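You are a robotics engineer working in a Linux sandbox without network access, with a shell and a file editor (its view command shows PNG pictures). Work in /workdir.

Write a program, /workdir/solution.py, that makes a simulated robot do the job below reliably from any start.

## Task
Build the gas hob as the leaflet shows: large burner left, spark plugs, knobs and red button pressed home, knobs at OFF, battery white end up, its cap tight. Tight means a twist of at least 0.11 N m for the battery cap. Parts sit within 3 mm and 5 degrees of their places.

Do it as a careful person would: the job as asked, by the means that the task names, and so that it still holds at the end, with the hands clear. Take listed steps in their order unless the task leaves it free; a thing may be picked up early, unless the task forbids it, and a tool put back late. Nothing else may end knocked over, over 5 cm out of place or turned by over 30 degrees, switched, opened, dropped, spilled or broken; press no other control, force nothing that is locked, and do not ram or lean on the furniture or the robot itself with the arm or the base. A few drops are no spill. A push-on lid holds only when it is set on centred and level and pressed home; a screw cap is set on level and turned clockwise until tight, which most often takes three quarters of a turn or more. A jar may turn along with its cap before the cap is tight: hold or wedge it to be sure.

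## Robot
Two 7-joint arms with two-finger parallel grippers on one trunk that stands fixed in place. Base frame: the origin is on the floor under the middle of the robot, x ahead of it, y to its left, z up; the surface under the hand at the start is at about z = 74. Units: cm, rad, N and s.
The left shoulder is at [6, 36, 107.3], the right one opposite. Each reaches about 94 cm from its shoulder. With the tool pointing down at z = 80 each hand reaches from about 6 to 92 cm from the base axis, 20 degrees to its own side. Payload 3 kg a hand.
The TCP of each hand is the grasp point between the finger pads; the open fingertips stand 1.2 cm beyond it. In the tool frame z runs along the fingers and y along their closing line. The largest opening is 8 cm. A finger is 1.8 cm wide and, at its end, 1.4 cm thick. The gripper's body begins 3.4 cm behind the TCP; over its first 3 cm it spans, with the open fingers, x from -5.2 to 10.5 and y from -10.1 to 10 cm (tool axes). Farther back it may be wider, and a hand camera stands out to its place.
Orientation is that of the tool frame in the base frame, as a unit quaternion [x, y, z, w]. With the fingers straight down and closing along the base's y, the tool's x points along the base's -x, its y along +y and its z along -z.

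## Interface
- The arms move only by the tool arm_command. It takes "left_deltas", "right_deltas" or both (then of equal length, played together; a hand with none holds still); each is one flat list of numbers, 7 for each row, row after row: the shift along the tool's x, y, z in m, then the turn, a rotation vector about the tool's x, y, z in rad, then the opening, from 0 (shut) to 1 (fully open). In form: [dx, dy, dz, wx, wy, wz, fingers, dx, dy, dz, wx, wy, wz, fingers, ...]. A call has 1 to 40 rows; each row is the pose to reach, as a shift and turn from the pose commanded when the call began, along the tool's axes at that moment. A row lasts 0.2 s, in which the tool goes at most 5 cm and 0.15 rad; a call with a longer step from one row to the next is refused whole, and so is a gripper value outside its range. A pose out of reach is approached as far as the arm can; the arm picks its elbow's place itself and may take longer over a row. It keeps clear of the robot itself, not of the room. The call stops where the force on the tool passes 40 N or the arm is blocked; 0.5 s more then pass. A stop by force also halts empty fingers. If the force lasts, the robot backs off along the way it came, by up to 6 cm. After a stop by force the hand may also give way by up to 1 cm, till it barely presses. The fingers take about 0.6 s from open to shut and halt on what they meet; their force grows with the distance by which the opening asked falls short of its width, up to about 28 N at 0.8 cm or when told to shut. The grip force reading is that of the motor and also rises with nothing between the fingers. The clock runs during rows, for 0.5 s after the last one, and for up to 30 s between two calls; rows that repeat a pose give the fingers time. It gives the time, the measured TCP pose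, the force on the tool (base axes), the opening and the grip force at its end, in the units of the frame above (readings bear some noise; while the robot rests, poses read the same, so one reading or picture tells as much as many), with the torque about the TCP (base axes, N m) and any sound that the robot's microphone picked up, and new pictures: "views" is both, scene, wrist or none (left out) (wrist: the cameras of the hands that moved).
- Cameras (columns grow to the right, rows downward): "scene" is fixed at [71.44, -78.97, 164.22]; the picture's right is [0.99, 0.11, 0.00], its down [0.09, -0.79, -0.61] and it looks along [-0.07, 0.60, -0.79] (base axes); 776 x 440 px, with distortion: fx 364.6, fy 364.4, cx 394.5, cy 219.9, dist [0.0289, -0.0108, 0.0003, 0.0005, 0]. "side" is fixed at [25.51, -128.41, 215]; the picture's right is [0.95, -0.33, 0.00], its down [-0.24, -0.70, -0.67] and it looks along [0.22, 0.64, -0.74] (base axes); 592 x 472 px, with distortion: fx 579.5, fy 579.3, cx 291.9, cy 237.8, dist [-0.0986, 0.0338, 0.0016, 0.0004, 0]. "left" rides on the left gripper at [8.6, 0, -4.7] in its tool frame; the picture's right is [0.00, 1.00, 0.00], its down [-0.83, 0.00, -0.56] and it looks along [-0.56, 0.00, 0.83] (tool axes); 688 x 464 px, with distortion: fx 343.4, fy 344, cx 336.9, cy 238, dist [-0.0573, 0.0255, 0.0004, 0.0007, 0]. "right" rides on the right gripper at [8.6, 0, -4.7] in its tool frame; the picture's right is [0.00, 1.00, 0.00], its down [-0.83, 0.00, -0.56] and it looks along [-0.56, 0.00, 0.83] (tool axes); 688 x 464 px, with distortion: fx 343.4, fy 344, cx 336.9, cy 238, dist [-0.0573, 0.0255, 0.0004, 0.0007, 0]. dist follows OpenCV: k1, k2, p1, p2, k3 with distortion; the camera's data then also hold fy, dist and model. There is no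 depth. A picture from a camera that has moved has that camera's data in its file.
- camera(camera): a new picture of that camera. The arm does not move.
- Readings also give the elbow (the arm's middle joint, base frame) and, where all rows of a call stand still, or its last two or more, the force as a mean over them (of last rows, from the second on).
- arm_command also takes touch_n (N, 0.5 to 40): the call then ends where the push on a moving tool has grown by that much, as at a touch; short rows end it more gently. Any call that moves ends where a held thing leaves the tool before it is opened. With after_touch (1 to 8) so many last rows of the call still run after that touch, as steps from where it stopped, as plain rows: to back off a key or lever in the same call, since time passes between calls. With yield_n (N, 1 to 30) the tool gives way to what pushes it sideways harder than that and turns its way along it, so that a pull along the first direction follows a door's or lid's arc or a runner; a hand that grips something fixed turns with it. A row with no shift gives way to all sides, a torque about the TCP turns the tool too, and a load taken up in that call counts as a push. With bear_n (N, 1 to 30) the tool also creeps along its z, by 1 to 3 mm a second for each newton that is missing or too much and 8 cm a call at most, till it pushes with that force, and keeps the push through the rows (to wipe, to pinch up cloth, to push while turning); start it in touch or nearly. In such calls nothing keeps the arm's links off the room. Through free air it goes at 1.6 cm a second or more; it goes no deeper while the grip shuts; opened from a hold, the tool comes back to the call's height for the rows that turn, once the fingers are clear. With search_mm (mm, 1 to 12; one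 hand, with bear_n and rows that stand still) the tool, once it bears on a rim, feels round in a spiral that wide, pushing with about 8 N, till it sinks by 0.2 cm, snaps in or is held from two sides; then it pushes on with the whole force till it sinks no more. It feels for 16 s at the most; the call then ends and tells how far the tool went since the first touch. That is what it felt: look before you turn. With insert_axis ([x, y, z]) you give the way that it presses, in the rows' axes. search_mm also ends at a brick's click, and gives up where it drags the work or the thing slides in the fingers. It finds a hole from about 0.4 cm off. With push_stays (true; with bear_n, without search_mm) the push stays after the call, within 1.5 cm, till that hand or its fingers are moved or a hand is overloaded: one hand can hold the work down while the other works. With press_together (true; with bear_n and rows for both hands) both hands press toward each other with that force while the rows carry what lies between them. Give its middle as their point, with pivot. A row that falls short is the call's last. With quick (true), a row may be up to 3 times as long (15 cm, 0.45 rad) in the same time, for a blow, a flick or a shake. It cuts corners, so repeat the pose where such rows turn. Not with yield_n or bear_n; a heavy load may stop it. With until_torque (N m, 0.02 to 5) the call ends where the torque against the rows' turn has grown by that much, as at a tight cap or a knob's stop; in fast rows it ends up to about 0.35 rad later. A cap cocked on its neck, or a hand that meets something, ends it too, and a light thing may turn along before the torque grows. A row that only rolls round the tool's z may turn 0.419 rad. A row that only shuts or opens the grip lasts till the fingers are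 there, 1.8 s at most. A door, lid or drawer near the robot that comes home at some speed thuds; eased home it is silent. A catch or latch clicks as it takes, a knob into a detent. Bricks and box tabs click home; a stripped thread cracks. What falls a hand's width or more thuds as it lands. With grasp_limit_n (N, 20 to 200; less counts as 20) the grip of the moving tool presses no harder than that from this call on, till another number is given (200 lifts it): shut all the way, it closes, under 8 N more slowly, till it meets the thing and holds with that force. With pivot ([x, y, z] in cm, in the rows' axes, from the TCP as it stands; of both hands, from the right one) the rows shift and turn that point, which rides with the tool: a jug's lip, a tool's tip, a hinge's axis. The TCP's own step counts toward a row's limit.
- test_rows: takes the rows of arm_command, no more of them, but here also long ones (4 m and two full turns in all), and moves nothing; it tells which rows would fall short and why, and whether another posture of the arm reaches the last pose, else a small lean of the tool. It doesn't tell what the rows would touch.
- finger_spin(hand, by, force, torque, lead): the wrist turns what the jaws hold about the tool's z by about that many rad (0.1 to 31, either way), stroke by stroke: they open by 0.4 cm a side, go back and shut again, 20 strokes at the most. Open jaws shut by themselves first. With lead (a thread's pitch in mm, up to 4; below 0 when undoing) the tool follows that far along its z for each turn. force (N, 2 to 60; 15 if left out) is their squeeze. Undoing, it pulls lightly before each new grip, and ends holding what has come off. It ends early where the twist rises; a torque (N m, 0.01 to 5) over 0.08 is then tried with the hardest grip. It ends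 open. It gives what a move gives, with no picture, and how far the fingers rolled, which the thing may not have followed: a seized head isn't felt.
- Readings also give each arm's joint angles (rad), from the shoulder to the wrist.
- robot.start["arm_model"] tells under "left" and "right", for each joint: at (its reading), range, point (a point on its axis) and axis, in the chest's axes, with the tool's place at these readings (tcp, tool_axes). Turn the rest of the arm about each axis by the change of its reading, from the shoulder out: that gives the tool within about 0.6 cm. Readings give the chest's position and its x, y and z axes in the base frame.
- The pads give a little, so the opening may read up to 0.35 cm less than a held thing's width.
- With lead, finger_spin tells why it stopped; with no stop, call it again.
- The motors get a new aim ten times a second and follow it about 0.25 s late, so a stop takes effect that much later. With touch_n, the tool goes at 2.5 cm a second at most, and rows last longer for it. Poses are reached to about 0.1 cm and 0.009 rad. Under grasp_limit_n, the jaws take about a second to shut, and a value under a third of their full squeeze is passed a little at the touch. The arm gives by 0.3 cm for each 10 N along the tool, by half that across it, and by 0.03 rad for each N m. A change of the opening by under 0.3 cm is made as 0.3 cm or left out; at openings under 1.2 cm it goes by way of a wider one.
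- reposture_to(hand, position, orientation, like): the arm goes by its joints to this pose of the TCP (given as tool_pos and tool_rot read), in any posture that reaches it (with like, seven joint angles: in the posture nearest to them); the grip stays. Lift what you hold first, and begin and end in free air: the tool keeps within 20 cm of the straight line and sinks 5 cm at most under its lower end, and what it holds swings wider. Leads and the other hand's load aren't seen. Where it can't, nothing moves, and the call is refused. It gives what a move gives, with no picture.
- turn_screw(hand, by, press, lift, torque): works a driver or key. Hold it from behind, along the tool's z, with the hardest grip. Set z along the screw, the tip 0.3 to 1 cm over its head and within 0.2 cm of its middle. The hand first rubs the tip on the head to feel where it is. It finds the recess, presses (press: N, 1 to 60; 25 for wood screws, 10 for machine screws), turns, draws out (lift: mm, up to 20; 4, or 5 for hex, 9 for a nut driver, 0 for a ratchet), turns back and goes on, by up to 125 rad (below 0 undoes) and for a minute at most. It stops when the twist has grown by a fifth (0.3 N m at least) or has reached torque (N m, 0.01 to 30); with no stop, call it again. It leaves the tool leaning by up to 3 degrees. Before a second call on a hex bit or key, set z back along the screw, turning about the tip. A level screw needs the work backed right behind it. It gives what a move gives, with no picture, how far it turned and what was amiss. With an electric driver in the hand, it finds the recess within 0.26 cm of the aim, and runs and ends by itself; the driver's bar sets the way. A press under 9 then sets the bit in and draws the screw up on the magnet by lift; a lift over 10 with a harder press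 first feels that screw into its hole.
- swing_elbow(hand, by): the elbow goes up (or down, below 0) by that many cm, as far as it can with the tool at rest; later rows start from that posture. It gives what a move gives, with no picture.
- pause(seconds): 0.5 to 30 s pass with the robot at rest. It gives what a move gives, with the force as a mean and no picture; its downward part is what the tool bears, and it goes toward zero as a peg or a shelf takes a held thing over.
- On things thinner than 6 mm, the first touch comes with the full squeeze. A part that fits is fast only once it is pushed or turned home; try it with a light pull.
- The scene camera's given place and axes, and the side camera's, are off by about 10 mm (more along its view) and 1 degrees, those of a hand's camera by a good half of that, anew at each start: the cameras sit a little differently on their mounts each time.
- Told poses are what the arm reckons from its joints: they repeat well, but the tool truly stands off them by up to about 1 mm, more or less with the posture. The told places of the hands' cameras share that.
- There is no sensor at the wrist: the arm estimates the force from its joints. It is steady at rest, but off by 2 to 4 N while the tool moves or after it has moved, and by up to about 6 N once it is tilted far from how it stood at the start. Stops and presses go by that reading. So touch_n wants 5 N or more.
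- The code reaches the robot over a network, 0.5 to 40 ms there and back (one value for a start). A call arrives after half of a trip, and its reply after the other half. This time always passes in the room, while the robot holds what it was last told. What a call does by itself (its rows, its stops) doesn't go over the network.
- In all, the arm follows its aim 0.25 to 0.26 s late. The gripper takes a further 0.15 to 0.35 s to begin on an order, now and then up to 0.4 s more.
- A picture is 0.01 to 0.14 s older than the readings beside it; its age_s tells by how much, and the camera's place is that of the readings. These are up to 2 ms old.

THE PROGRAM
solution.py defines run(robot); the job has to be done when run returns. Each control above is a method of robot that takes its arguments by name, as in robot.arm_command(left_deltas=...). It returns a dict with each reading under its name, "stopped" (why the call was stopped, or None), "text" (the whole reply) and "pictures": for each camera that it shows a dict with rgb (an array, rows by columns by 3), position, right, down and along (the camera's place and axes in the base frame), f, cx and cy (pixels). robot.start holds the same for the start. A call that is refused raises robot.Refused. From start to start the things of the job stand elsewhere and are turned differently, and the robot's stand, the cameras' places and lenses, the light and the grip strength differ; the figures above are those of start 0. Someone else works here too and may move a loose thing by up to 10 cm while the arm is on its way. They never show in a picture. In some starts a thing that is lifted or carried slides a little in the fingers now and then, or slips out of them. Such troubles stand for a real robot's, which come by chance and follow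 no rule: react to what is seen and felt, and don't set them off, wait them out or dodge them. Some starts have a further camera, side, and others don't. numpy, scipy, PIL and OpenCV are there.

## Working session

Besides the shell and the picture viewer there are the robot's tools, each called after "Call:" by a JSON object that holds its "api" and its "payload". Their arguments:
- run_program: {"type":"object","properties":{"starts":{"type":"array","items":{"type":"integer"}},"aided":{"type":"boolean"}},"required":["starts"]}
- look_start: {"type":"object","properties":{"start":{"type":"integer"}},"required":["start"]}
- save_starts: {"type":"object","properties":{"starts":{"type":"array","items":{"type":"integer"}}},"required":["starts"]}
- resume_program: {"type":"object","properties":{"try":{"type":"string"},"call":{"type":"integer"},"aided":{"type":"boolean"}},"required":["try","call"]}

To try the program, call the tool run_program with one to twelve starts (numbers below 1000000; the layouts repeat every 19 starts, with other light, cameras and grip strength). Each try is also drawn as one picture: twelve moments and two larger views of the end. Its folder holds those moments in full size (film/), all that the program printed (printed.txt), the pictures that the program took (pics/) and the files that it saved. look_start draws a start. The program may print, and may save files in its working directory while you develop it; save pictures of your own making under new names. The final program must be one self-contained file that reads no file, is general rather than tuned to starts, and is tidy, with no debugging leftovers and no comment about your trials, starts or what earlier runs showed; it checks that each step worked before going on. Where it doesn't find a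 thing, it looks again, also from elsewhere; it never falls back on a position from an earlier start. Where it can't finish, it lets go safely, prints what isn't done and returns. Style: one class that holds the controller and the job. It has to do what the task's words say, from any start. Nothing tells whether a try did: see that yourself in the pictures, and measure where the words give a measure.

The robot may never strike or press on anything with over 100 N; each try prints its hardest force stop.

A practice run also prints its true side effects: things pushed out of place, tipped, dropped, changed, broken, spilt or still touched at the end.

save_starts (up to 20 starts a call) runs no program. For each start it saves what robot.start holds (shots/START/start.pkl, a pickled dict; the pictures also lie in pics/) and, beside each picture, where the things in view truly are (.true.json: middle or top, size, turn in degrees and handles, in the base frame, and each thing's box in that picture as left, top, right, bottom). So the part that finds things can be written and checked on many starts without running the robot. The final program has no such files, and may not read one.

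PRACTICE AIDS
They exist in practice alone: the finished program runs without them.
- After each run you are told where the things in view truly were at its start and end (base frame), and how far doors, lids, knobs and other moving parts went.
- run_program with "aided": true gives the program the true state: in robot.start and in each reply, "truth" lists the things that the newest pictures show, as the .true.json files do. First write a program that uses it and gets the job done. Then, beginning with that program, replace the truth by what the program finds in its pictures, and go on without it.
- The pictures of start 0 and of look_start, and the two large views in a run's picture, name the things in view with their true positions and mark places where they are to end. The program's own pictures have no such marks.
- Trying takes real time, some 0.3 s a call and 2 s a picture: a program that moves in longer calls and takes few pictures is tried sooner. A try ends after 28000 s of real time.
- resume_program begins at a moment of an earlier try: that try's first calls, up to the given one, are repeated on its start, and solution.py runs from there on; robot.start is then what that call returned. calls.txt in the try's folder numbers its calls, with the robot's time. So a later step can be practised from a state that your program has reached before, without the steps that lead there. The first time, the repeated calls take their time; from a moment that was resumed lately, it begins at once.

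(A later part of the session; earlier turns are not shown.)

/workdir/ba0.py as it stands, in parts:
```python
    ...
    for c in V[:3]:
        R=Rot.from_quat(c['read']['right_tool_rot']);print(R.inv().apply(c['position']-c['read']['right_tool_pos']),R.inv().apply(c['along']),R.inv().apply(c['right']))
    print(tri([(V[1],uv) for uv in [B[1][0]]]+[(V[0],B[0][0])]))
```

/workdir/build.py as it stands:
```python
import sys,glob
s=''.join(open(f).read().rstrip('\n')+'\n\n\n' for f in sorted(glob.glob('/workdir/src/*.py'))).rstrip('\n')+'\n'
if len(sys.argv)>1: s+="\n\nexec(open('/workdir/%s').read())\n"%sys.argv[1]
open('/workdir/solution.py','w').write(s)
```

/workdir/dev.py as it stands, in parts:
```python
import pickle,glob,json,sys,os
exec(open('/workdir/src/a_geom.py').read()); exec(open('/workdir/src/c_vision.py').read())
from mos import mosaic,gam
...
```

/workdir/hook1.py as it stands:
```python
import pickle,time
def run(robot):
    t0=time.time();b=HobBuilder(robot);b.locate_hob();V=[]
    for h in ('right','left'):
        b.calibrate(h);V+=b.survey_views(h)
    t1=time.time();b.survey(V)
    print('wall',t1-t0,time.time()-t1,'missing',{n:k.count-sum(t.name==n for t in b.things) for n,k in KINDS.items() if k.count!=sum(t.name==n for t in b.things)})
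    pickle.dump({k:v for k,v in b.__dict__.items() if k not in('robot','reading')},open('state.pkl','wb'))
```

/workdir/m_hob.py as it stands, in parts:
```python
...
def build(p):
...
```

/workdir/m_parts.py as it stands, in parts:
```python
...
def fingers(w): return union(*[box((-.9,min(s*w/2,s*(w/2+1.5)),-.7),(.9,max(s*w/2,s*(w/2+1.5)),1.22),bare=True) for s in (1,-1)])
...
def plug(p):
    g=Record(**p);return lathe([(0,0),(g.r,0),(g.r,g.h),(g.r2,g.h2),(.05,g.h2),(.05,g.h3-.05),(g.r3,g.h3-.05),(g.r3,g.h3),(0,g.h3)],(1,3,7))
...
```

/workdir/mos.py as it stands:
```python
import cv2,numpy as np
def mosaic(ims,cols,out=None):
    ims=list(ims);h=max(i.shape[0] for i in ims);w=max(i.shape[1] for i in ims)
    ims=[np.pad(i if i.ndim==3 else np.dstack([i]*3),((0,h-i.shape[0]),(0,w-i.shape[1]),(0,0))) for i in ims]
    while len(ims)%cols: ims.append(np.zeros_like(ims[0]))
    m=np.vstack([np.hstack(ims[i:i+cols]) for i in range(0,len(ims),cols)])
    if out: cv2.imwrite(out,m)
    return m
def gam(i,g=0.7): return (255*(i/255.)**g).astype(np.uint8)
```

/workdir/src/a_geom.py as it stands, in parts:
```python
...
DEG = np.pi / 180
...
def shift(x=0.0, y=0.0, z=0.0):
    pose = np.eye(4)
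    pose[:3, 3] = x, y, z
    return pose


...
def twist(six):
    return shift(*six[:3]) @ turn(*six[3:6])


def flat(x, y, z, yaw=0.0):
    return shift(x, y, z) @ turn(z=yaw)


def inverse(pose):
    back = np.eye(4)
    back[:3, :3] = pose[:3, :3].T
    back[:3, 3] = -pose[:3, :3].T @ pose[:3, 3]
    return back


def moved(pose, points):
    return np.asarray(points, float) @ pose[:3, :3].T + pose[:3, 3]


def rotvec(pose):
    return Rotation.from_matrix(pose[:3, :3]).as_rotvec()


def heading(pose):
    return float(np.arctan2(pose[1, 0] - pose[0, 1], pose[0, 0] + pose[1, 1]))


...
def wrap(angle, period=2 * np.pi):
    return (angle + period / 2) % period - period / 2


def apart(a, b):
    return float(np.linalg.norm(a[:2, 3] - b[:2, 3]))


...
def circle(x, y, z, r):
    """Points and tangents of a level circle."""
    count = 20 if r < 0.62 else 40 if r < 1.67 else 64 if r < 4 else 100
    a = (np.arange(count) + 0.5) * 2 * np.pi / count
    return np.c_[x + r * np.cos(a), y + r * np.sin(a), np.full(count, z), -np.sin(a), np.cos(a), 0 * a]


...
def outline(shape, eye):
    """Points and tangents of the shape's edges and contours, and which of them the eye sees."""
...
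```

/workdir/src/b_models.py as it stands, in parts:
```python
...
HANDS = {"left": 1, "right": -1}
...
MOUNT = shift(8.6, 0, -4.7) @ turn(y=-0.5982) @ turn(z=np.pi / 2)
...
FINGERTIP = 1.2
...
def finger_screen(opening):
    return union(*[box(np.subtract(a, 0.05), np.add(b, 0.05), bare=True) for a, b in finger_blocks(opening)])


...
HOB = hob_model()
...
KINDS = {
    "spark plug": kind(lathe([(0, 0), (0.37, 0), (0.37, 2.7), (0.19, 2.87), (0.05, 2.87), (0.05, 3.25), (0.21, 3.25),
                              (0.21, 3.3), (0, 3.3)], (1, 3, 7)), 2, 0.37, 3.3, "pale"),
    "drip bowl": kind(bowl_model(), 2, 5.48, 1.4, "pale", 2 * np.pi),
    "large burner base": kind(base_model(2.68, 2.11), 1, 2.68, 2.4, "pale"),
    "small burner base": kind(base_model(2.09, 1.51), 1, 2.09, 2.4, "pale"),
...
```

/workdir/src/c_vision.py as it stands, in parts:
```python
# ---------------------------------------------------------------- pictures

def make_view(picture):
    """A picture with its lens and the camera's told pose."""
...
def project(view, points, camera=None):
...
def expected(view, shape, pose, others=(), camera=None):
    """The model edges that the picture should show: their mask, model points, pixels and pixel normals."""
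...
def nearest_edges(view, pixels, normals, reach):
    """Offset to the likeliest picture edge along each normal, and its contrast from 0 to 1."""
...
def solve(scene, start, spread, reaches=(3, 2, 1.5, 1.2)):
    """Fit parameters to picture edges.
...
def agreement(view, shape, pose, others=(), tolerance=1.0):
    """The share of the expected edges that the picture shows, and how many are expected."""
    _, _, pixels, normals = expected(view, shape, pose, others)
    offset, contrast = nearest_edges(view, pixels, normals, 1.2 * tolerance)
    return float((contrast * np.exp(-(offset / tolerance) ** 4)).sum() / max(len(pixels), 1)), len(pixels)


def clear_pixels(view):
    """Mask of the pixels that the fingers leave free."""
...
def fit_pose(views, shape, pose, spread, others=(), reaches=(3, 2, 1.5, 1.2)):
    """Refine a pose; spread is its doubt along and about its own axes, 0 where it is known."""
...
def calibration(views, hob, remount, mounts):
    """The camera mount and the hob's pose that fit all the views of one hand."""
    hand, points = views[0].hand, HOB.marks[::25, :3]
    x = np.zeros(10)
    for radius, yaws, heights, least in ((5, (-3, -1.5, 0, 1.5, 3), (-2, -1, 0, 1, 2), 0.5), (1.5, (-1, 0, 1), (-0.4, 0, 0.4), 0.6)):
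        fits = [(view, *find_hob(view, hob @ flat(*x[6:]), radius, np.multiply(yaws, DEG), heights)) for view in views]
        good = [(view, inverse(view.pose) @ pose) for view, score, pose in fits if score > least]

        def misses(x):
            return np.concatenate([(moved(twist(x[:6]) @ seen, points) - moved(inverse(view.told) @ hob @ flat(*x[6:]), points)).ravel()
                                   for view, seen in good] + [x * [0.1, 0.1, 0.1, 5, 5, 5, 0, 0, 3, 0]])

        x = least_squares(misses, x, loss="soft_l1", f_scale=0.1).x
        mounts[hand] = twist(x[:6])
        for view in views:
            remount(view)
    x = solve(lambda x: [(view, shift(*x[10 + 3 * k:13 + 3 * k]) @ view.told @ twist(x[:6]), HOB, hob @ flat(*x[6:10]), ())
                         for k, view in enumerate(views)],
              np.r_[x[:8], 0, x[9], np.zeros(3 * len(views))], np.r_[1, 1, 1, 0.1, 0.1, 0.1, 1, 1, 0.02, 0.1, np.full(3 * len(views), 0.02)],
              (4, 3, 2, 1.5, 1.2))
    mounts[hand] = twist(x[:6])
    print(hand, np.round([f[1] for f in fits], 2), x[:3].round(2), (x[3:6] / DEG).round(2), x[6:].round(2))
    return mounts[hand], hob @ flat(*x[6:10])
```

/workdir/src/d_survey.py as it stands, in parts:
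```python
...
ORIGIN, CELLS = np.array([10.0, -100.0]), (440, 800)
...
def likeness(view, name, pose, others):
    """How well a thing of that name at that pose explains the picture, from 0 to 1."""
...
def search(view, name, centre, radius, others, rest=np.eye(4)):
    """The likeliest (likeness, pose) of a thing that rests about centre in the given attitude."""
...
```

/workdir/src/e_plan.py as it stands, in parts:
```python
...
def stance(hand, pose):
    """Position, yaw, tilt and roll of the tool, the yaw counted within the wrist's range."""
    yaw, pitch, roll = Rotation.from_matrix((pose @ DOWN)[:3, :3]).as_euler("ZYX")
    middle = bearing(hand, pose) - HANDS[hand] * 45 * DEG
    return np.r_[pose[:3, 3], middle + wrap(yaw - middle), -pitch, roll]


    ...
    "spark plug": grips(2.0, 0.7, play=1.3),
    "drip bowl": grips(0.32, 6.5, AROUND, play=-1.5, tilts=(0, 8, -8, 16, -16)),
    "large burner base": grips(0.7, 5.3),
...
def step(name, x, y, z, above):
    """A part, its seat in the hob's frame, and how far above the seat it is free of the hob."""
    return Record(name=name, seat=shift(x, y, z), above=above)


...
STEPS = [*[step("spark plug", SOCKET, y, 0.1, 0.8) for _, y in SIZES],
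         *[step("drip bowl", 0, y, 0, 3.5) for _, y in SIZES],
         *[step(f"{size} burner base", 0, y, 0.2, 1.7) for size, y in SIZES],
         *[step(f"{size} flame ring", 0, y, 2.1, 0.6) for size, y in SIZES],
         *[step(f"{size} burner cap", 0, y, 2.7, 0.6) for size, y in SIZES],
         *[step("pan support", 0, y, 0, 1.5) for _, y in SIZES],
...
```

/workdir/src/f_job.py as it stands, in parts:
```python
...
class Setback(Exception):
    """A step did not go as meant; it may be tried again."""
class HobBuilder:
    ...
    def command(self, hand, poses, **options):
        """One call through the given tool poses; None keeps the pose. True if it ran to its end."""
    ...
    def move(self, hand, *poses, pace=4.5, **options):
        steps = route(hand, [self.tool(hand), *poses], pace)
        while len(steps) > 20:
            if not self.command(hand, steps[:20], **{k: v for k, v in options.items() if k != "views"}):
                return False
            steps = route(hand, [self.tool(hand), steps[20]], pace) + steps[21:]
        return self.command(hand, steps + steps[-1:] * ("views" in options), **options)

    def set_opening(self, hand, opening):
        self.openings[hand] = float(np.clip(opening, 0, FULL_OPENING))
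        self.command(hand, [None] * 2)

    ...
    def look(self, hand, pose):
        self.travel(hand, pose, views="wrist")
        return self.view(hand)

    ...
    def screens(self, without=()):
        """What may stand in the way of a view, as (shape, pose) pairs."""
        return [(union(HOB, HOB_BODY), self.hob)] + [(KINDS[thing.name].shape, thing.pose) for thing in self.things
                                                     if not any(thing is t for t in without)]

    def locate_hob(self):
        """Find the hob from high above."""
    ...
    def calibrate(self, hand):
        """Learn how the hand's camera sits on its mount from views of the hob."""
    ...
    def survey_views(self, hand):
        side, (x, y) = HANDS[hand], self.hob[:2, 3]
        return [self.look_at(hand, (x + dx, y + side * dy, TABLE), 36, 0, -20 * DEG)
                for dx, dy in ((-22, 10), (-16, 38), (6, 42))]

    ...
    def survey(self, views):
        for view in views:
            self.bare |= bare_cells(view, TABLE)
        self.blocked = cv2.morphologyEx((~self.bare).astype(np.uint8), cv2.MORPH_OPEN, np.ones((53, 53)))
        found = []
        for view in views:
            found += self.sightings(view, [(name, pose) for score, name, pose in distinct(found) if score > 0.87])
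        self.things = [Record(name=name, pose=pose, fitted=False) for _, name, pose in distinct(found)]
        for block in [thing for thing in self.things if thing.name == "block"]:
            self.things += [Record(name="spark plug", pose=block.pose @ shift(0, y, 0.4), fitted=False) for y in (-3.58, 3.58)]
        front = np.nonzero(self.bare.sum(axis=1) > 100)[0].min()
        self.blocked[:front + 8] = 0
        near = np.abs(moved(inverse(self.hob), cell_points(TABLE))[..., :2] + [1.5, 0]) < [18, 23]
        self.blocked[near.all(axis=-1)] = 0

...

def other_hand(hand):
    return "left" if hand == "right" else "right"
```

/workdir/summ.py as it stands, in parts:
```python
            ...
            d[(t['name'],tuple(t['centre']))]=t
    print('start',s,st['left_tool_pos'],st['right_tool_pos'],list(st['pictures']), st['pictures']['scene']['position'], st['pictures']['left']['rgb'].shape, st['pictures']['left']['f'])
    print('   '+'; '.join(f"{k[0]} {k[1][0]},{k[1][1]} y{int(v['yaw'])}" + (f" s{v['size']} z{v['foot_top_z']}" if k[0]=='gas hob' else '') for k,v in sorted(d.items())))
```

```bash
cd /workdir && python3 - <<'E'
p='src/f_job.py';s=open(p).read()
s=s.replace('''

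def other_hand(hand):''','''
    # ------------------------------------------------------------ taking and setting down

    def settle(self, hand, pose, tolerance=0.025):
        """Make up for what the arm falls short of a pose."""
        for _ in range(3):
            error = inverse(self.tool(hand)) @ pose
            self.note("settle", error[:3, 3].round(2), (rotvec(error) / DEG).round(1))
            if np.hypot(*error[:2, 3]) < tolerance and abs(error[2, 3]) < 2 * tolerance:
                break
            self.command(hand, [pose])

    def close_look(self, view, thing):
        """The pose of a loose thing in a picture from near by, or None if it is not there."""
        others = self.screens([thing])
        if thing.name == "spark plug":
            pose = fit_pose([view], KINDS[thing.name].shape, thing.pose, (0.2, 0.2, 0, 0, 0, 0), others, (6, 4, 2.5, 1.5))
            score = likeness(view, thing.name, pose, others)
        else:
            score, pose = search(view, thing.name, thing.pose[:3, 3], 1.0, others)
        self.note("close look", round(score, 2), (pose - thing.pose)[:3, 3].round(2), round(wrap(heading(pose) - heading(thing.pose)) / DEG))
        self.show(view, thing.name, pose, others)
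        return pose if score > 0.45 else None

    def take(self, plan):
        hand, thing, hold = plan.hand, plan.thing, plan.hold
        self.openings[hand] = hold.ready
        view = self.look(hand, shift(z=9) @ plan.source @ hold.pose)
        pose = self.close_look(view, thing)
        if pose is None:
            raise Setback(f"the {thing.name} is not where it was")
        thing.pose, period = pose, KINDS[thing.name].period
        turned = wrap(heading(pose) - heading(plan.source), period) if period else 0
        if abs(turned) > 6 * DEG:
            raise Setback(f"the {thing.name} has turned")
        source = flat(*pose[:3, 3], heading(plan.source) + turned)
        grasp = source @ hold.pose
        clear = max(KINDS[thing.name].height + FINGERTIP - hold.pose[2, 3], 0) + 0.6
        self.move(hand, shift(z=clear + 1) @ grasp, shift(z=clear) @ grasp)
        self.settle(hand, shift(z=clear) @ grasp, 0.08)
        if not self.move(hand, grasp, pace=0.5, touch_n=10):
            raise Setback(f"the hand met something at the {thing.name}")
        self.settle(hand, grasp, 0.05)
        self.set_opening(hand, hold.grip)
        self.note("gripped", self.reading[f"{hand}_opening"], self.reading[f"{hand}_gripper_force"], self.reading[f"{hand}_ft_force"])
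        if abs(self.reading[f"{hand}_opening"] - hold.width + 0.1) > 0.45:
            raise Setback(f"the {thing.name} was missed")
        pose = inverse(self.tool(hand)) @ source
        pose[1, 3] = inverse(hold.pose)[1, 3]
        self.things = [other for other in self.things if other is not thing]
        self.held = Record(name=thing.name, hand=hand, hold=hold, pose=pose)
        self.move(hand, shift(z=2) @ grasp, pace=1.0)

    def track_held(self, view):
        """Measure how the part lies in the fingers."""
        held, shape = self.held, KINDS[self.held.name].shape
        x = solve(lambda x: [(view, view.pose, shape, view.tool @ twist(x) @ held.pose, ())], np.zeros(6),
                  (0.1, 0.03, 0.02, 0.01, 0.05, 0.03), (8, 5, 3, 2, 1.5, 1.2))
        held.pose = twist(x) @ held.pose
        score = agreement(view, shape, view.tool @ held.pose, tolerance=1.5)[0]
        self.note("held", round(score, 2), x[:3].round(2), (x[3:] / DEG).round(1))
        self.show(view, held.name, view.tool @ held.pose, ())
        return score

    def track_hob(self, view):
        """The hob's pose as this picture shows it."""
        others = self.screens()[1:]
        if self.held:
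            others.append((KINDS[self.held.name].shape, view.tool @ self.held.pose))
        pose = fit_pose([view], HOB, self.hob, (0.1, 0.1, 0.01, 0, 0, 0.003), others, (6, 4, 2.5, 1.5, 1.2))
        score, count = agreement(view, HOB, pose, others, 1.5)
        self.note("hob", round(score, 2), count, (pose - self.hob)[:3, 3].round(2), round((heading(pose) - heading(self.hob)) / DEG, 2))
        return pose

    def line_up(self, seat, above):
        """Bring the held part just over its seat, given in the hob's frame; the tool pose that would seat it."""
        hand, hob = self.held.hand, self.hob
        for _ in range(3):
            view = self.look(hand, shift(z=above + 0.8) @ hob @ seat @ inverse(self.held.pose))
            self.track_held(view)
            hob = self.track_hob(view)
            goal = hob @ seat @ inverse(self.held.pose)
            if apart(goal, view.tool) < 0.4:
                break
        self.command(hand, [shift(z=above + 0.5) @ goal, shift(z=above + 0.2) @ goal])
        self.settle(hand, shift(z=above + 0.2) @ goal)
        return goal

    def let_go(self, pose, fitted):
        """Open the fingers on a part that rests at the pose and draw back; the picture from there."""
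        held, self.held = self.held, None
        self.things.append(Record(name=held.name, pose=pose, fitted=fitted))
        self.set_opening(held.hand, held.hold.ready)
        tool = self.tool(held.hand)
        self.move(held.hand, shift(z=2) @ tool, shift(z=8) @ tool, pace=2.5, views="wrist")
        return self.view(held.hand)

    def check(self, view, thing, seat):
        others, shape = self.screens([thing]), KINDS[thing.name].shape
        seat = self.track_hob(view) @ seat
        pose = fit_pose([view], shape, seat, (0.1, 0.1, 0.1, 0.03, 0.03, 0.05), others, (8, 5, 3, 2, 1.5, 1.2))
        error = inverse(seat) @ pose
        self.note("check", round(agreement(view, shape, pose, others, 1.5)[0], 2), error[:3, 3].round(2), (rotvec(error) / DEG).round(1))
        self.show(view, thing.name, pose, others)

    def fit_part(self, step):
        seat = self.hob @ step.seat
        plans = [self.plan(thing, seat) for thing in self.things if thing.name == step.name and not thing.fitted]
        plan = min(filter(None, plans), key=lambda plan: plan.cost + 0.01 * apart(plan.source, plan.goal))
        hand = plan.hand
        self.note("plan", hand, round(plan.cost, 2), *[(stance(hand, p @ plan.hold.pose) * [1, 1, 1, 57.3, 57.3, 57.3]).round(0) for p in (plan.source, plan.goal)])
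        self.take(plan)
        seat = inverse(self.hob) @ plan.goal
        goal = self.line_up(seat, step.above)
        self.lower(step, goal)
        view = self.let_go(self.hob @ seat, True)
        self.check(view, self.things[-1], seat)

    def lower(self, step, goal):
        hand = self.held.hand
        self.move(hand, shift(z=-0.15) @ goal, pace=0.25, touch_n=10)
        self.note("lowered", (self.tool(hand) - goal)[:3, 3].round(2), self.reading[f"{hand}_ft_force"], self.reading["stopped"])
        if step.name in ("spark plug", "knob", "red button"):
            self.command(hand, [None] * 8, bear_n=25)
            self.note("pressed", (self.tool(hand) - goal)[:3, 3].round(2), self.reading[f"{hand}_ft_force"], self.reading["stopped"])

    def note(self, *words):
        pass

    def show(self, *words):
        pass


def other_hand(hand):''')
open(p,'w').write(s)
p='src/c_vision.py';s=open(p).read()
s=s.replace("x[6:].round(2))","x[6:10].round(2))")
open(p,'w').write(s)
E
mkdir -p states; cat > devhook.py <<'E'
import pickle,time,json,glob,os,re,sys
sys.path.insert(0,'/workdir')
from mos import mosaic,gam
np.set_printoptions(suppress=True,linewidth=200)
class Counting:
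    def __init__(s,r): s.r=r;s.n=0;s.start=r.start;s.Refused=r.Refused;s.log=open('log.txt','w')
    def __getattr__(s,k):
        def f(**a):
            s.n+=1;o=getattr(s.r,k)(**a)
            extra=[l for l in o['text'].splitlines() if not re.match(r'(left|right)_|chest|time_s',l)]
            if extra: print('   #%d'%s.n,k,{x:y for x,y in a.items() if 'deltas' not in x},' | '.join(extra)[:400],file=s.log,flush=True)
            return o
        return f
def overlay(v,shape,pose,others,size=260,pad=25):
    _,_,px,nn=expected(v,shape,pose,others)
    if not len(px): return np.zeros((size,size,3),np.uint8)
    c=(px.min(0)+px.max(0))/2;half=np.ptp(px,axis=0).max()/2+pad;k=size/(2*half)
    A=np.array([[-k,0,size/2+k*c[0]],[0,-k,size/2+k*c[1]]])
    im=gam(cv2.warpAffine(np.clip(v.rgb,0,255).astype(np.uint8)[...,::-1],A,(size,size),flags=cv2.INTER_CUBIC),.7).copy()
    off,con=nearest_edges(v,px,nn,2)
    for p,o,cc in zip(px@A[:,:2].T+A[:,2],off,con):
        cv2.circle(im,(int(p[0]*16),int(p[1]*16)),12,(0,255,0) if abs(o)<1 and cc>.3 else (0,0,255),-1,cv2.LINE_AA,4)
    return im
class Dev(HobBuilder):
    ims=[]
    def note(s,*w): print('#%d'%s.robot.n,*[round(float(x),2) if isinstance(x,(float,np.floating)) else x for x in w],file=s.robot.log,flush=True)
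    def show(s,v,name,pose,others):
        im=overlay(v,KINDS[name].shape,pose,others);cv2.putText(im,'%d'%s.robot.n,(2,14),0,.5,(255,255,0));s.ims.append(im)
        cv2.imwrite('show_%03d_%d.png'%(s.robot.n,len(s.ims)),im)
    def view(s,hand):
        v=super().view(hand);p=dict(s.reading['pictures'][hand]);p['rgb']=cv2.imencode('.png',p['rgb'])[1]
        pickle.dump((p,{k:x for k,x in s.reading.items() if k!='pictures'},s.state()),open('view_%03d.pkl'%s.robot.n,'wb'));return v
    def state(s): return {k:(np.packbits(v) if k in('bare','blocked') else v) for k,v in s.__dict__.items() if k not in('robot','reading')}
    def key(s): return '%.0f_%.0f_%.0f_%.0f'%(*s.reading['left_tool_pos'][:2],*s.reading['right_tool_pos'][:2])
    def save(s,k):
        pickle.dump((s.robot.n,k,s.reading['time_s'],np.r_[s.reading['left_tool_pos'],s.reading['right_tool_pos']],s.state()),open('ckpt_%03d.pkl'%s.robot.n,'wb'))
    def load(s):
        n,k,t,pos,st=pickle.load(open(CFG['ckpt'],'rb'))
        assert np.abs(pos-np.r_[s.reading['left_tool_pos'],s.reading['right_tool_pos']]).max()<.5,'wrong ckpt'
        for f in('bare','blocked'): st[f]=np.unpackbits(st[f]).reshape(CELLS).astype(bool if f=='bare' else np.uint8)
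        s.__dict__.update(st);s.robot.n=n;return k
CFG=json.load(open('/workdir/cfg.json'))
def run(robot):
    t0=time.time();b=Dev(Counting(robot));k0=0
    if robot.start['time_s']>1: k0=b.load()
    else:
        b.locate_hob();V=[]
        for h in ('right','left'):
            b.calibrate(h);V+=b.survey_views(h)
        b.survey(V)
    if CFG.get('script'): return exec(open('/workdir/'+CFG['script']).read(),dict(globals(),b=b))
    for k in CFG.get('steps') or range(k0,CFG.get('end',len(STEPS))):
        b.save(k);b.note('=====',k,STEPS[k].name,'wall',round(time.time()-t0))
        b.fit_part(STEPS[k])
    b.save(k+1)
E
python3 - <<'E'
import pickle,numpy as np,sys
sys.path.insert(0,'/workdir')
for s in (19,20,31):
    st=pickle.load(open(f'/workdir/runs/008_start{s}/state.pkl','rb'))
    for f in('bare','blocked'): st[f]=np.packbits(st[f])
    L=open(f'/workdir/runs/008_start{s}/calls.txt').read().splitlines();print(L[-1][:300])
    pickle.dump((23,0,0,None,st),open(f'/workdir/runs/008_start{s}/ckpt_023.pkl','wb'))
E
sed -i 's/assert np.abs(pos-/assert pos is None or np.abs(pos-/' devhook.py
echo '{"ckpt":"/workdir/runs/008_start20/ckpt_023.pkl","end":4}' > cfg.json; python3 build.py devhook.py
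```

```text
23 90.9 s arm_command
23 92.4 s arm_command
23 94.9 s arm_command
```

Call:
{"api": "resume_program", "payload": {"try": "008_start20", "call": 23}}

```text
start 20: the program crashed; ended at 97 s after 1 calls; force stops 0; side effects: none; picture: runs/009_start20/film.png
truly, at the start (base frame, cm): gas hob middle [68.8, -1.0, 78.2], turned -95.0 degrees; drip bowl middle [55.5, 28.9, 74.7], turned -91.0 degrees; large burner base middle [85.9, -52.9, 75.2], turned -134.0 degrees; large flame ring middle [76.1, 45.2, 74.5], turned 129.0 degrees; large burner cap middle [57.7, -49.1, 74.6], turned 70.0 degrees; pan support middle [78.5, 29.0, 76.7], turned 169.0 degrees; knob bezel middle [48.1, 39.6, 74.4], turned 13.0 degrees; drip bowl middle [60.0, -28.8, 74.7], turned 97.0 degrees; small burner base middle [62.3, 50.3, 75.2], turned -37.0 degrees; small flame ring middle [67.4, -44.3, 74.5], turned 15.0 degrees; small burner cap middle [62.6, 42.9, 74.6], turned -4.0 degrees; pan support middle [83.0, -35.7, 76.7], turned 152.0 degrees; knob bezel middle [48.0, -22.0, 74.4], turned 12.0 degrees; igniter battery middle [44.7, 7.3, 76.5], turned 122.0 degrees; hob knob middle [48.7, 18.3, 75.2], turned 30.0 degrees; spark plug middle [49.5, -4.1, 76.1], turned -89.0 degrees
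truly, at the end (base frame, cm): gas hob middle [68.8, -1.0, 78.2], turned -95.0 degrees; drip bowl middle [55.5, 28.9, 74.7], turned -91.0 degrees; large burner base middle [85.9, -52.9, 75.2], turned -134.0 degrees; large flame ring middle [76.1, 45.2, 74.5], turned 129.0 degrees; large burner cap middle [57.7, -49.1, 74.6], turned 70.0 degrees; pan support middle [78.5, 29.0, 76.7], turned 169.0 degrees; knob bezel middle [48.1, 39.6, 74.4], turned 13.0 degrees; drip bowl middle [60.0, -28.8, 74.7], turned 97.0 degrees; small burner base middle [62.3, 50.3, 75.2], turned -37.0 degrees; small flame ring middle [67.4, -44.3, 74.5], turned 15.0 degrees; small burner cap middle [62.6, 42.9, 74.6], turned -4.0 degrees; pan support middle [83.0, -35.7, 76.7], turned 152.0 degrees; knob bezel middle [48.0, -22.0, 74.4], turned 12.0 degrees; igniter battery middle [44.7, 7.3, 76.5], turned 122.0 degrees; spark plug middle [49.4, 3.1, 76.1], turned -89.0 degrees; hob knob middle [48.7, 18.3, 75.2], turned 30.0 degrees
Traceback (most recent call last):
  File "<string>", line 54, in run
  File "solution.py", line 1148, in fit_part
    self.take(plan)
    ~~~~~~~~~^^^^^^
  File "solution.py", line 1067, in take
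    raise Setback(f"the {thing.name} is not where it was")
<run_path>.Setback: the spark plug is not where it was
```

```bash
cd /workdir && cat runs/009_start20/log.txt; ls runs/009_start20 runs/009_start20/pics | head -30; wc -l solution.py; cat > sh.py <<'E'
import sys,glob,cv2,re
from mos import mosaic
d=glob.glob('runs/%s*'%sys.argv[1])[0];a,b=(int(sys.argv[2]),int(sys.argv[3])) if len(sys.argv)>3 else (0,9999)
F=sorted((int(f.split('_')[-2]),int(f.split('_')[-1][:-4]),f) for f in glob.glob(d+'/show_*.png'))
I=[cv2.imread(f) for n,_,f in F if a<=n<=b];mosaic(I,min(6,len(I)),'v/a.png')
E
python3 sh.py 009
```

```text
#23 ===== 0 spark plug wall 0
#23 plan left 0.52 [ 49.   3.  78. -29.  -0.   0.] [ 75.   7.  84. -20.  -0.   0.]
   #24 arm_command {'views': 'wrist'} left joints allow a turn about the tool's z of: [4.538, -1.92]
#24 close look 0.44 [0.03 0.05 0.  ] 0
runs/009_start20:
calls.txt
ckpt_023.pkl
film
film.png
log.txt
pics
printed.txt
show_024_1.png
solution.py
view_024.pkl

runs/009_start20/pics:
034_left.json
034_left.png
036_left.json
036_left.png
1174 solution.py
```

View /workdir/v/a.png

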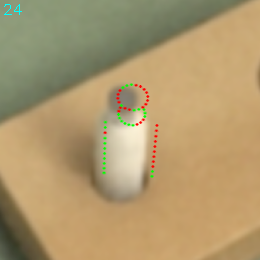

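```bash
cd /workdir && cat > dev.py <<'E'
import pickle,glob,json,sys,os
for _f in sorted(glob.glob('/workdir/src/*.py')): exec(open(_f).read())
from mos import mosaic,gam
exec(open('/workdir/devold.py').read())
def reload_view(run,n):
    p,r,st=pickle.load(open(glob.glob('/workdir/runs/%s*/view_%03d.pkl'%(run,n))[0],'rb'))
    b=HobBuilder(Record(start=r));p['rgb']=cv2.imdecode(p['rgb'],1)
    for f in('bare','blocked'): st[f]=np.unpackbits(st[f]).reshape(CELLS).astype(bool if f=='bare' else np.uint8)
    b.__dict__.update(st);b.note=print
    h=min(HANDS,key=lambda h:np.linalg.norm(np.array(r[h+'_tool_pos'])-p['position']));r['pictures']={h:p}
    v=b.view(h);v.raw=p['rgb'];return b,v
E
cat > devold.py <<'E'
import cam as _cam
def vw(pic,m=None):
    if isinstance(pic,str): pic=_cam.load(pic)
    v=make_view(pic); v.raw=pic['rgb']
    if m is not None: v.pose=v.told@twist(m)
    return v
def overlay(v,items,size=400,pad=12,cam=None,dots=True):
    E=[expected(v,s,p,o,cam) for s,p,o in items]
    px=np.vstack([e[2] for e in E]);nn=np.vstack([e[3] for e in E])
    if not len(px): return np.zeros((size,size,3),np.uint8)
    c=(px.min(0)+px.max(0))/2;half=np.ptp(px,axis=0).max()/2+pad;k=size/(2*half)
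    A=np.array([[-k,0,size/2+k*c[0]],[0,-k,size/2+k*c[1]]])
    im=gam(cv2.warpAffine(np.clip(v.rgb,0,255).astype(np.uint8)[...,::-1] if not hasattr(v,'raw') else v.raw[...,::-1],A,(size,size),flags=cv2.INTER_CUBIC),.65).copy()
    off,con=nearest_edges(v,px,nn,1.5)
    for p,o,cc in zip(px@A[:,:2].T+A[:,2],off,con):
        if dots:cv2.circle(im,(int(p[0]*16),int(p[1]*16)),14,(0,255,0) if abs(o)<.8 and cc>.3 else (0,0,255),-1,cv2.LINE_AA,4)
    return im
def measure(build,p0,obs,free,x0,spread,reaches=(4,3,2,1.5,1.2,1.2),ps=0.1):
    names=list(free);x=np.r_[x0,[p0[n] for n in names]].astype(float);s0=x.copy();sp=np.r_[spread,np.full(len(names),ps)];n0=len(x0)
    P=lambda x:dict(p0,**dict(zip(names,x[n0:])))
    for reach in reaches:
        sh=build(P(x));F=[]
        for v,c,pose,o in obs(x[:n0]):
            seen,pts,px,nn=expected(v,sh,pose,o,c);off,con=nearest_edges(v,px,nn,reach);F.append((seen,px+off[:,None]*nn,nn,con))
        def mis(x):
            sh=build(P(x));R=[]
            for (v,c,pose,o),(seen,g,nn,_) in zip(obs(x[:n0]),F):
                m=outline0(sh,moved(inverse(pose),c[:3,3]))
                if len(m)!=len(seen): return None
                R.append(((project(v,moved(pose,m[seen,:3]),c)-g)*nn).sum(1))
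            return np.concatenate(R)
        m=mis(x);con=np.concatenate([f[3] for f in F]);J=[]
        for e in np.eye(len(x)):
            a=mis(x+1e-4*e)
            J.append((a-m)/1e-4 if a is not None else (m-mis(x-1e-4*e))/1e-4)
        J=np.array(J).T;st=np.zeros(len(x))
        for _ in range(5):
            w=con/(1+((m+J@st)/(.35*reach))**2)**2;H=J.T@(w[:,None]*J)+np.diag(sp**-2.)
            st=-np.linalg.solve(H,J.T@(w*m)+(x-s0)/sp**2)
        x+=st
    sd=np.sqrt(np.diag(np.linalg.inv(H)))
    print('  ',' '.join(f'{n}={a:.3f}({b:.2f})' for n,a,b in zip(names,x[n0:],sd[n0:])),'| w',(w.sum()/len(w)).round(2))
    return x[:n0],P(x)
def outline0(shape,eye):
    global hidden
    h=hidden;hidden=lambda s,p,e,skip=0:np.zeros(len(p),bool)
    try: return outline(shape,eye)[0]
    finally: hidden=h
def data(s):
    out={}
    for h,tag,r,pic in pickle.load(open(glob.glob(f'/workdir/runs/00[67]_start{s}/data.pkl')[0],'rb')):
        pic['rgb']=cv2.imdecode(pic['rgb'],1);v=vw(pic);v.hand=h;v.read=r;v.opening=r[h+'_opening'];v.tool=v.told@inverse(MOUNT);out[h,tag]=v
    return out
def truth(s):
    d={}
    for f in glob.glob(f'/workdir/shots/{s%19}/pics/*.true.json'):
        for t in json.load(open(f))['things']: d[(t['name'],tuple(t['centre']))]=t
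    return list(d.values())
def truehob(s):
    t=[t for t in truth(s) if t['name']=='gas hob'][0]
    return flat(*t['centre'][:2],80.2,(t['yaw']+90)*DEG)@shift(1.56,0,0)
STARTS=[0,1,2,3,5,7,12,15,16]
def mount(v,m=np.zeros(6),screen=True):
    v.pose=v.told@twist(m);v.screens=[(finger_screen(v.opening),v.tool)] if screen else [];v.clear=clear_pixels(v);return v
E
cat > t1.py <<'E'
from dev import *
b,v=reload_view('009',24)
ims=[]
B=[t for t in b.things if t.name=='block'][0]
sc,P=search(v,'block',B.pose[:3,3],1,[]);print(sc,(P-B.pose)[:3,3])
ims.append(overlay(v,[(KINDS['block'].shape,P,())],480))
for y in (-3.58,3.58):
    for d in (False,True): ims.append(overlay(v,[(KINDS['spark plug'].shape,P@shift(0,y,.4),[(KINDS['block'].shape,P)])],480,dots=d))
ims.append(cv2.resize(v.raw[::-1,::-1,::-1],(480,324)))
mosaic(ims,3,'v/a.png')
E
python3 t1.py
```

```text
0.8586274535740033 [0.00810732 0.20065985 0.        ]
```

View /workdir/v/a.png

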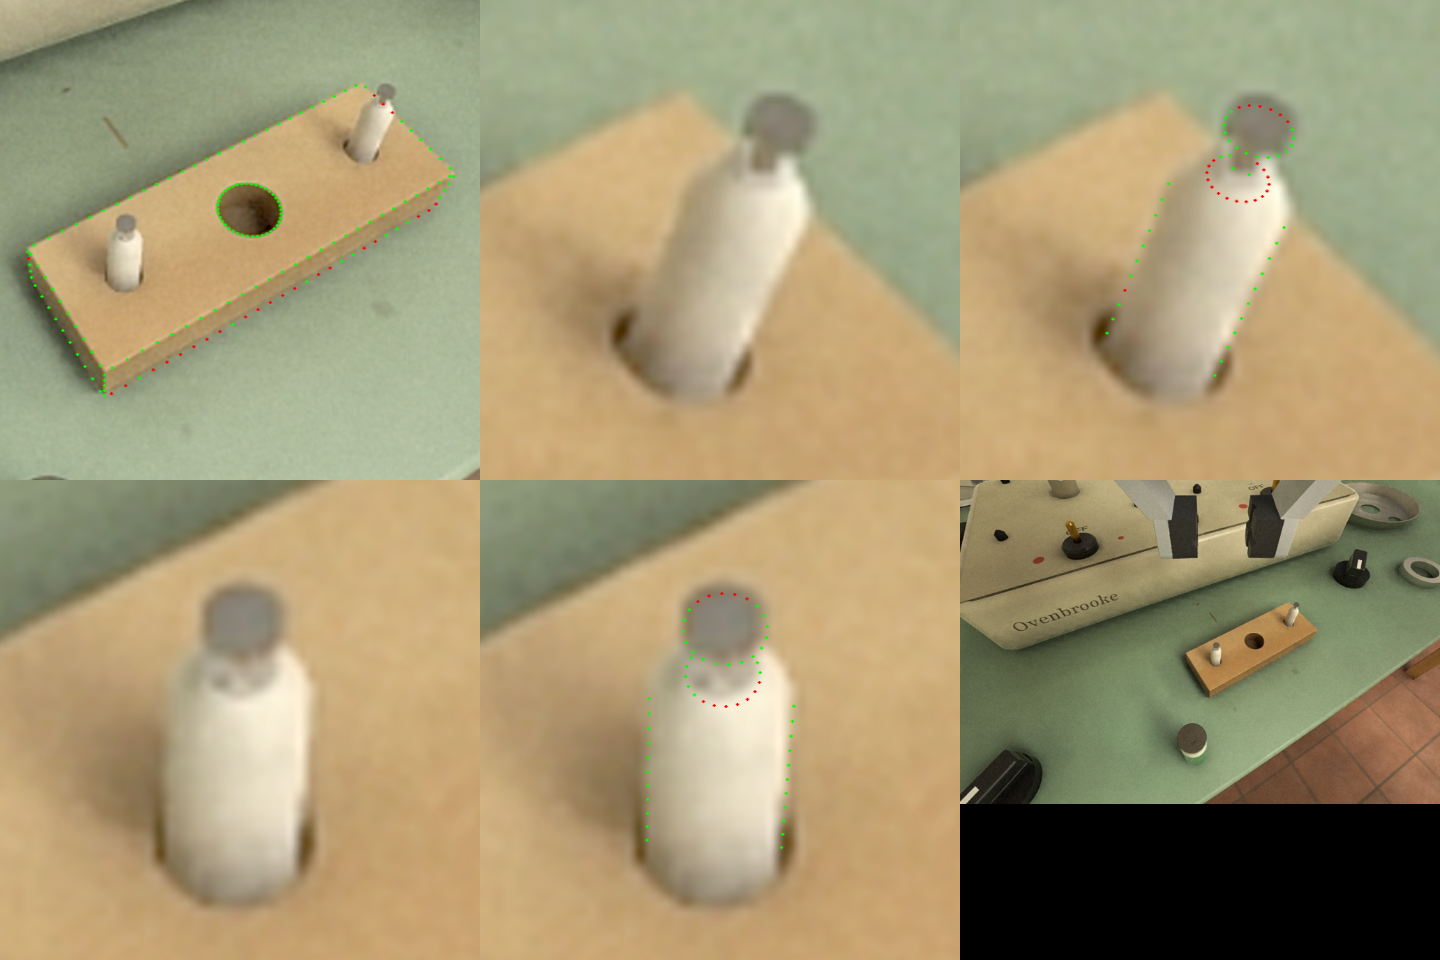

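```bash
cd /workdir && python3 - <<'E'
p='src/f_job.py';s=open(p).read()
s=s.replace('''        others = self.screens([thing])
        if thing.name == "spark plug":
            pose = fit_pose([view], KINDS[thing.name].shape, thing.pose, (0.2, 0.2, 0, 0, 0, 0), others, (6, 4, 2.5, 1.5))
            score = likeness(view, thing.name, pose, others)
''','''        if thing.name == "spark plug":
            block = next(other for other in self.things if other.name == "block")
            pose = self.close_look(view, block)
            if pose is None:
                return None
            thing.pose, block.pose = pose @ inverse(block.pose) @ thing.pose, pose
        others = self.screens([thing])
        if thing.name == "spark plug":
            pose = fit_pose([view], KINDS[thing.name].shape, thing.pose, (0.05, 0.05, 0, 0, 0, 0), others, (3, 2, 1.5))
            score = likeness(view, thing.name, pose, others)
''')
s=s.replace("shift(0, y, 0.4)","shift(0, y, 0.44)").replace("pose if score > 0.45","pose if score > 0.4")
open(p,'w').write(s)
p='devhook.py';s=open(p).read()
s=s.replace("r'(left|right)_|chest|time_s'","r'(left|right)[_ ]|chest|time_s'")
open(p,'w').write(s)
E
python3 build.py devhook.py
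```

```text
(no output)
```

Call:
{"api": "resume_program", "payload": {"try": "008_start20", "call": 23}}

```text
start 20: the program crashed; ended at 123 s after 16 calls; force stops 0; side effects: none; picture: runs/010_start20/film.png
truly, at the start (base frame, cm): gas hob middle [68.8, -1.0, 78.2], turned -95.0 degrees; drip bowl middle [55.5, 28.9, 74.7], turned -91.0 degrees; large burner base middle [85.9, -52.9, 75.2], turned -134.0 degrees; large flame ring middle [76.1, 45.2, 74.5], turned 129.0 degrees; large burner cap middle [57.7, -49.1, 74.6], turned 70.0 degrees; pan support middle [78.5, 29.0, 76.7], turned 169.0 degrees; knob bezel middle [48.1, 39.6, 74.4], turned 13.0 degrees; drip bowl middle [60.0, -28.8, 74.7], turned 97.0 degrees; small burner base middle [62.3, 50.3, 75.2], turned -37.0 degrees; small flame ring middle [67.4, -44.3, 74.5], turned 15.0 degrees; small burner cap middle [62.6, 42.9, 74.6], turned -4.0 degrees; pan support middle [83.0, -35.7, 76.7], turned 152.0 degrees; knob bezel middle [48.0, -22.0, 74.4], turned 12.0 degrees; igniter battery middle [44.7, 7.3, 76.5], turned 122.0 degrees; hob knob middle [48.7, 18.3, 75.2], turned 30.0 degrees; spark plug middle [49.5, -4.1, 76.1], turned -89.0 degrees
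truly, at the end (base frame, cm): gas hob middle [68.8, -1.0, 78.2], turned -95.0 degrees; drip bowl middle [55.5, 28.9, 74.7], turned -91.0 degrees; large burner base middle [85.9, -52.9, 75.2], turned -134.0 degrees; large flame ring middle [76.1, 45.2, 74.5], turned 129.0 degrees; large burner cap middle [57.7, -49.1, 74.6], turned 70.0 degrees; pan support middle [78.5, 29.0, 76.7], turned 169.0 degrees; knob bezel middle [48.1, 39.6, 74.4], turned 13.0 degrees; drip bowl middle [60.0, -28.8, 74.7], turned 97.0 degrees; small burner base middle [62.3, 50.3, 75.2], turned -37.0 degrees; small flame ring middle [67.4, -44.3, 74.5], turned 15.0 degrees; small burner cap middle [62.6, 42.9, 74.6], turned -4.0 degrees; pan support middle [83.0, -35.7, 76.7], turned 152.0 degrees; knob bezel middle [48.0, -22.0, 74.4], turned 12.0 degrees; igniter battery middle [44.7, 7.3, 76.5], turned 122.0 degrees; spark plug middle [74.8, 7.3, 81.9], turned -80.0 degrees; hob knob middle [48.7, 18.3, 75.2], turned 30.0 degrees
Traceback (most recent call last):
  File "<string>", line 54, in run
  File "solution.py", line 1154, in fit_part
    self.take(plan)
    ~~~~~~~~~^^^^^^
  File "solution.py", line 1073, in take
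    raise Setback(f"the {thing.name} is not where it was")
<run_path>.Setback: the spark plug is not where it was
```

```bash
cd /workdir && cat runs/010_start20/log.txt; python3 sh.py 010
```

```text
#23 ===== 0 spark plug wall 0
#23 plan left 0.52 [ 49.   3.  78. -29.  -0.   0.] [ 75.   7.  84. -20.  -0.   0.]
#24 close look 0.86 [-0.01  0.21  0.  ] 0
#24 close look 0.96 [ 0.05 -0.02  0.  ] 0
#25 settle [-0.06 -0.03 -0.03] [-0.1  0.3  0. ]
#26 settle [0.02 0.   0.01] [-0.1  0.3  0. ]
#27 gripped 0.62 30.0 [-2.9, -1.1, 0.2]
#29 held 0.77 [ 0.02 -0.03  0.  ] [ 0.4 -1.  -0. ]
#29 hob 0.9 279 [-0.02  0.01  0.  ] -0.02
#30 settle [0.01 0.11 0.03] [ 0.2  0.3 -0.1]
#31 settle [-0.03 -0.04  0.  ] [-0.2  0.1 -0.1]
#32 settle [ 0.04 -0.02  0.03] [-0.2  0.1  0.3]
#34 lowered [ 0.02 -0.05  0.06] [-2.5, -1.2, 2.7] None
   #35 arm_command {'bear_n': 25} heard: snap
#35 pressed [ 0.13 -0.15 -0.16] [-6.8, 0.1, 24.1] None
#37 hob 0.9 351 [ 0.02 -0.   -0.  ] 0.0
#37 check 0.9 [-0.02 -0.01 -0.02] [-0.1 -0.4 -0. ]
#37 ===== 1 spark plug wall 26
#37 plan right 0.36 [50. -4. 78. 16. -0.  0.] [ 73. -10.  84.  26.  -0.   0.]
#39 close look 0.77 [-0.01 -0.26  0.  ] 0
#39 close look 0.25 [0.01 0.03 0.  ] 0
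```

View /workdir/v/a.png

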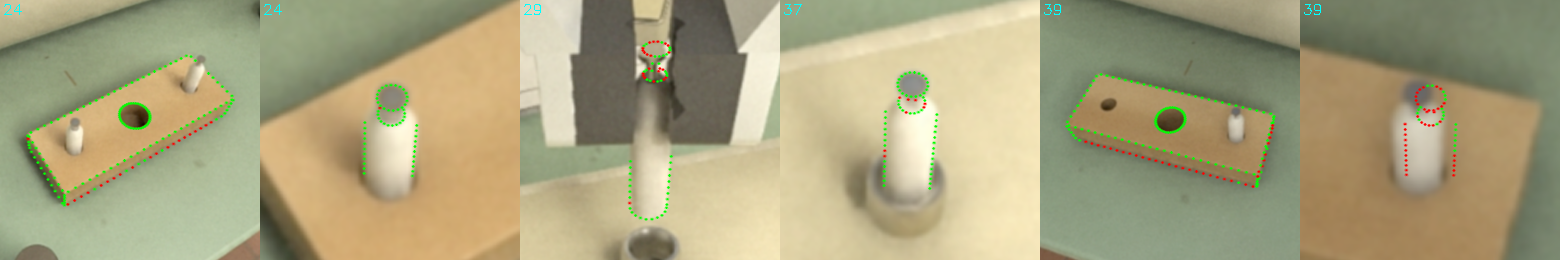

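```bash
cd /workdir && python3 - <<'E'
p='src/f_job.py';s=open(p).read()
s=s.replace('''            thing.pose, block.pose = pose @ inverse(block.pose) @ thing.pose, pose
''','''            for plug in self.things:
                if plug.name == "spark plug" and apart(plug.pose, block.pose) < 4.2:
                    plug.pose = pose @ inverse(block.pose) @ plug.pose
            block.pose = pose
''')
open(p,'w').write(s)
E
python3 build.py devhook.py; echo '{"ckpt":"/workdir/runs/008_start20/ckpt_023.pkl","end":12}' > cfg.json
```

```text
(no output)
```

Call:
{"api": "resume_program", "payload": {"try": "008_start20", "call": 23}}

```text
start 20: the program crashed; ended at 160 s after 37 calls; force stops 0; side effects: hob bowl l is still touched; picture: runs/011_start20/film.png
truly, at the start (base frame, cm): gas hob middle [68.8, -1.0, 78.2], turned -95.0 degrees; drip bowl middle [55.5, 28.9, 74.7], turned -91.0 degrees; large burner base middle [85.9, -52.9, 75.2], turned -134.0 degrees; large flame ring middle [76.1, 45.2, 74.5], turned 129.0 degrees; large burner cap middle [57.7, -49.1, 74.6], turned 70.0 degrees; pan support middle [78.5, 29.0, 76.7], turned 169.0 degrees; knob bezel middle [48.1, 39.6, 74.4], turned 13.0 degrees; drip bowl middle [60.0, -28.8, 74.7], turned 97.0 degrees; small burner base middle [62.3, 50.3, 75.2], turned -37.0 degrees; small flame ring middle [67.4, -44.3, 74.5], turned 15.0 degrees; small burner cap middle [62.6, 42.9, 74.6], turned -4.0 degrees; pan support middle [83.0, -35.7, 76.7], turned 152.0 degrees; knob bezel middle [48.0, -22.0, 74.4], turned 12.0 degrees; igniter battery middle [44.7, 7.3, 76.5], turned 122.0 degrees; hob knob middle [48.7, 18.3, 75.2], turned 30.0 degrees; spark plug middle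 [49.5, -4.1, 76.1], turned -89.0 degrees
truly, at the end (base frame, cm): gas hob middle [68.8, -1.0, 78.2], turned -95.0 degrees; drip bowl middle [55.6, 29.0, 74.7], turned -92.0 degrees; large burner base middle [85.9, -52.9, 75.2], turned -134.0 degrees; large flame ring middle [76.1, 45.2, 74.5], turned 129.0 degrees; large burner cap middle [57.7, -49.1, 74.6], turned 70.0 degrees; pan support middle [78.5, 29.0, 76.7], turned 169.0 degrees; knob bezel middle [48.1, 39.6, 74.4], turned 13.0 degrees; drip bowl middle [60.0, -28.8, 74.7], turned 97.0 degrees; small burner base middle [62.3, 50.3, 75.2], turned -37.0 degrees; small flame ring middle [67.4, -44.3, 74.5], turned 15.0 degrees; small burner cap middle [62.6, 42.9, 74.6], turned -4.0 degrees; pan support middle [83.0, -35.7, 76.7], turned 152.0 degrees; knob bezel middle [48.0, -22.0, 74.4], turned 12.0 degrees; igniter battery middle [44.7, 7.3, 76.5], turned 122.0 degrees; spark plug middle [74.8, 7.3, 81.9], turned -80.0 degrees; hob knob middle [48.7, 18.3, 75.2], turned 30.0 degrees
Traceback (most recent call last):
  File "<string>", line 54, in run
  File "solution.py", line 1157, in fit_part
    self.take(plan)
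    ~~~~~~~~~^^^^^^
  File "solution.py", line 1092, in take
    raise Setback(f"the {thing.name} was missed")
<run_path>.Setback: the drip bowl was missed
```

```bash
cd /workdir && grep -v settle runs/011_start20/log.txt | tail -n +13; python3 sh.py 011 38 999
```

```text
#37 ===== 1 spark plug wall 30
#37 plan right 0.36 [49. -4. 78. 16. -0.  0.] [ 73. -10.  84.  26.  -0.   0.]
#39 close look 0.78 [-0.01 -0.22  0.  ] 0
#39 close look 0.75 [0.03 0.01 0.  ] 0
#45 gripped 0.62 30.5 [-0.3, -1.4, 0.4]
#47 held 0.91 [-0.06 -0.   -0.  ] [ 0.1 -1.4  0. ]
#47 hob 0.88 400 [ 0.02 -0.21 -0.  ] 0.12
   #52 arm_command {'touch_n': 10} stopped in row 5 (right hand): the force on the tool changed by as much as was asked; the commanded pose now lies on the row's line, as far along as the tool got
#52 lowered [0.04 0.03 0.04] [1.9, 0.5, 1.0] stopped in row 5 (right hand): the force on the tool changed by as much as was asked; the commanded pose now lies on the row's line, as far along as the tool got
   #53 arm_command {'bear_n': 25} heard: snap
#53 pressed [ 0.11  0.07 -0.08] [-3.3, -1.0, 23.8] None
#55 hob 0.88 541 [ 0.01 -0.2  -0.02] 0.12
#55 check 0.97 [-0.01 -0.   -0.03] [-0.1 -0.4  0. ]
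#55 ===== 2 drip bowl wall 66
#55 plan left 0.32 [ 56.  29.  76. -17.  -0.   0.] [ 71.   8.  82. -20.  -0.   0.]
#57 close look 0.65 [-0.06 -0.13  0.  ] 0
#60 gripped 7.04 0.1 [-0.2, 1.0, 1.5]
```

View /workdir/v/a.png

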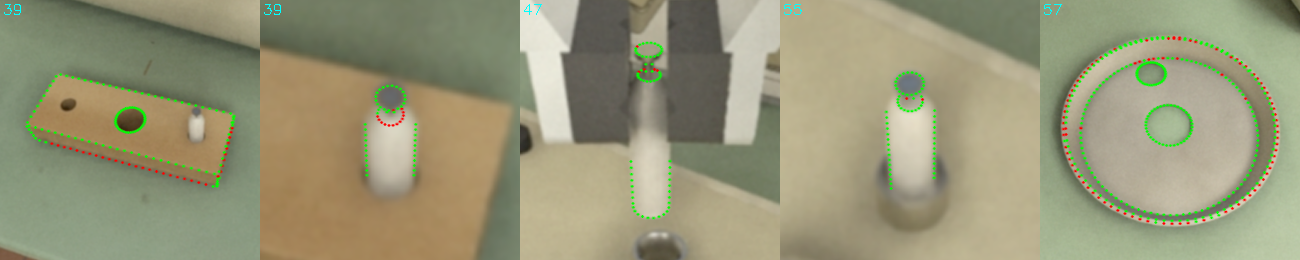

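```bash
cd /workdir && sed -i 's/grips(0.32, 6.5, AROUND, play=-1.5/grips(0.32, 7.1, AROUND, play=-1.6/' src/e_plan.py
python3 build.py devhook.py; echo '{"ckpt":"/workdir/runs/011_start20/ckpt_055.pkl","end":12}' > cfg.json; tail -8 runs/011_start20/calls.txt
```

```text
53 140.0 s arm_command
54 142.0 s arm_command
55 143.5 s arm_command
56 148.3 s arm_command
57 151.5 s arm_command
58 152.9 s arm_command
59 154.2 s arm_command
60 159.9 s arm_command
```

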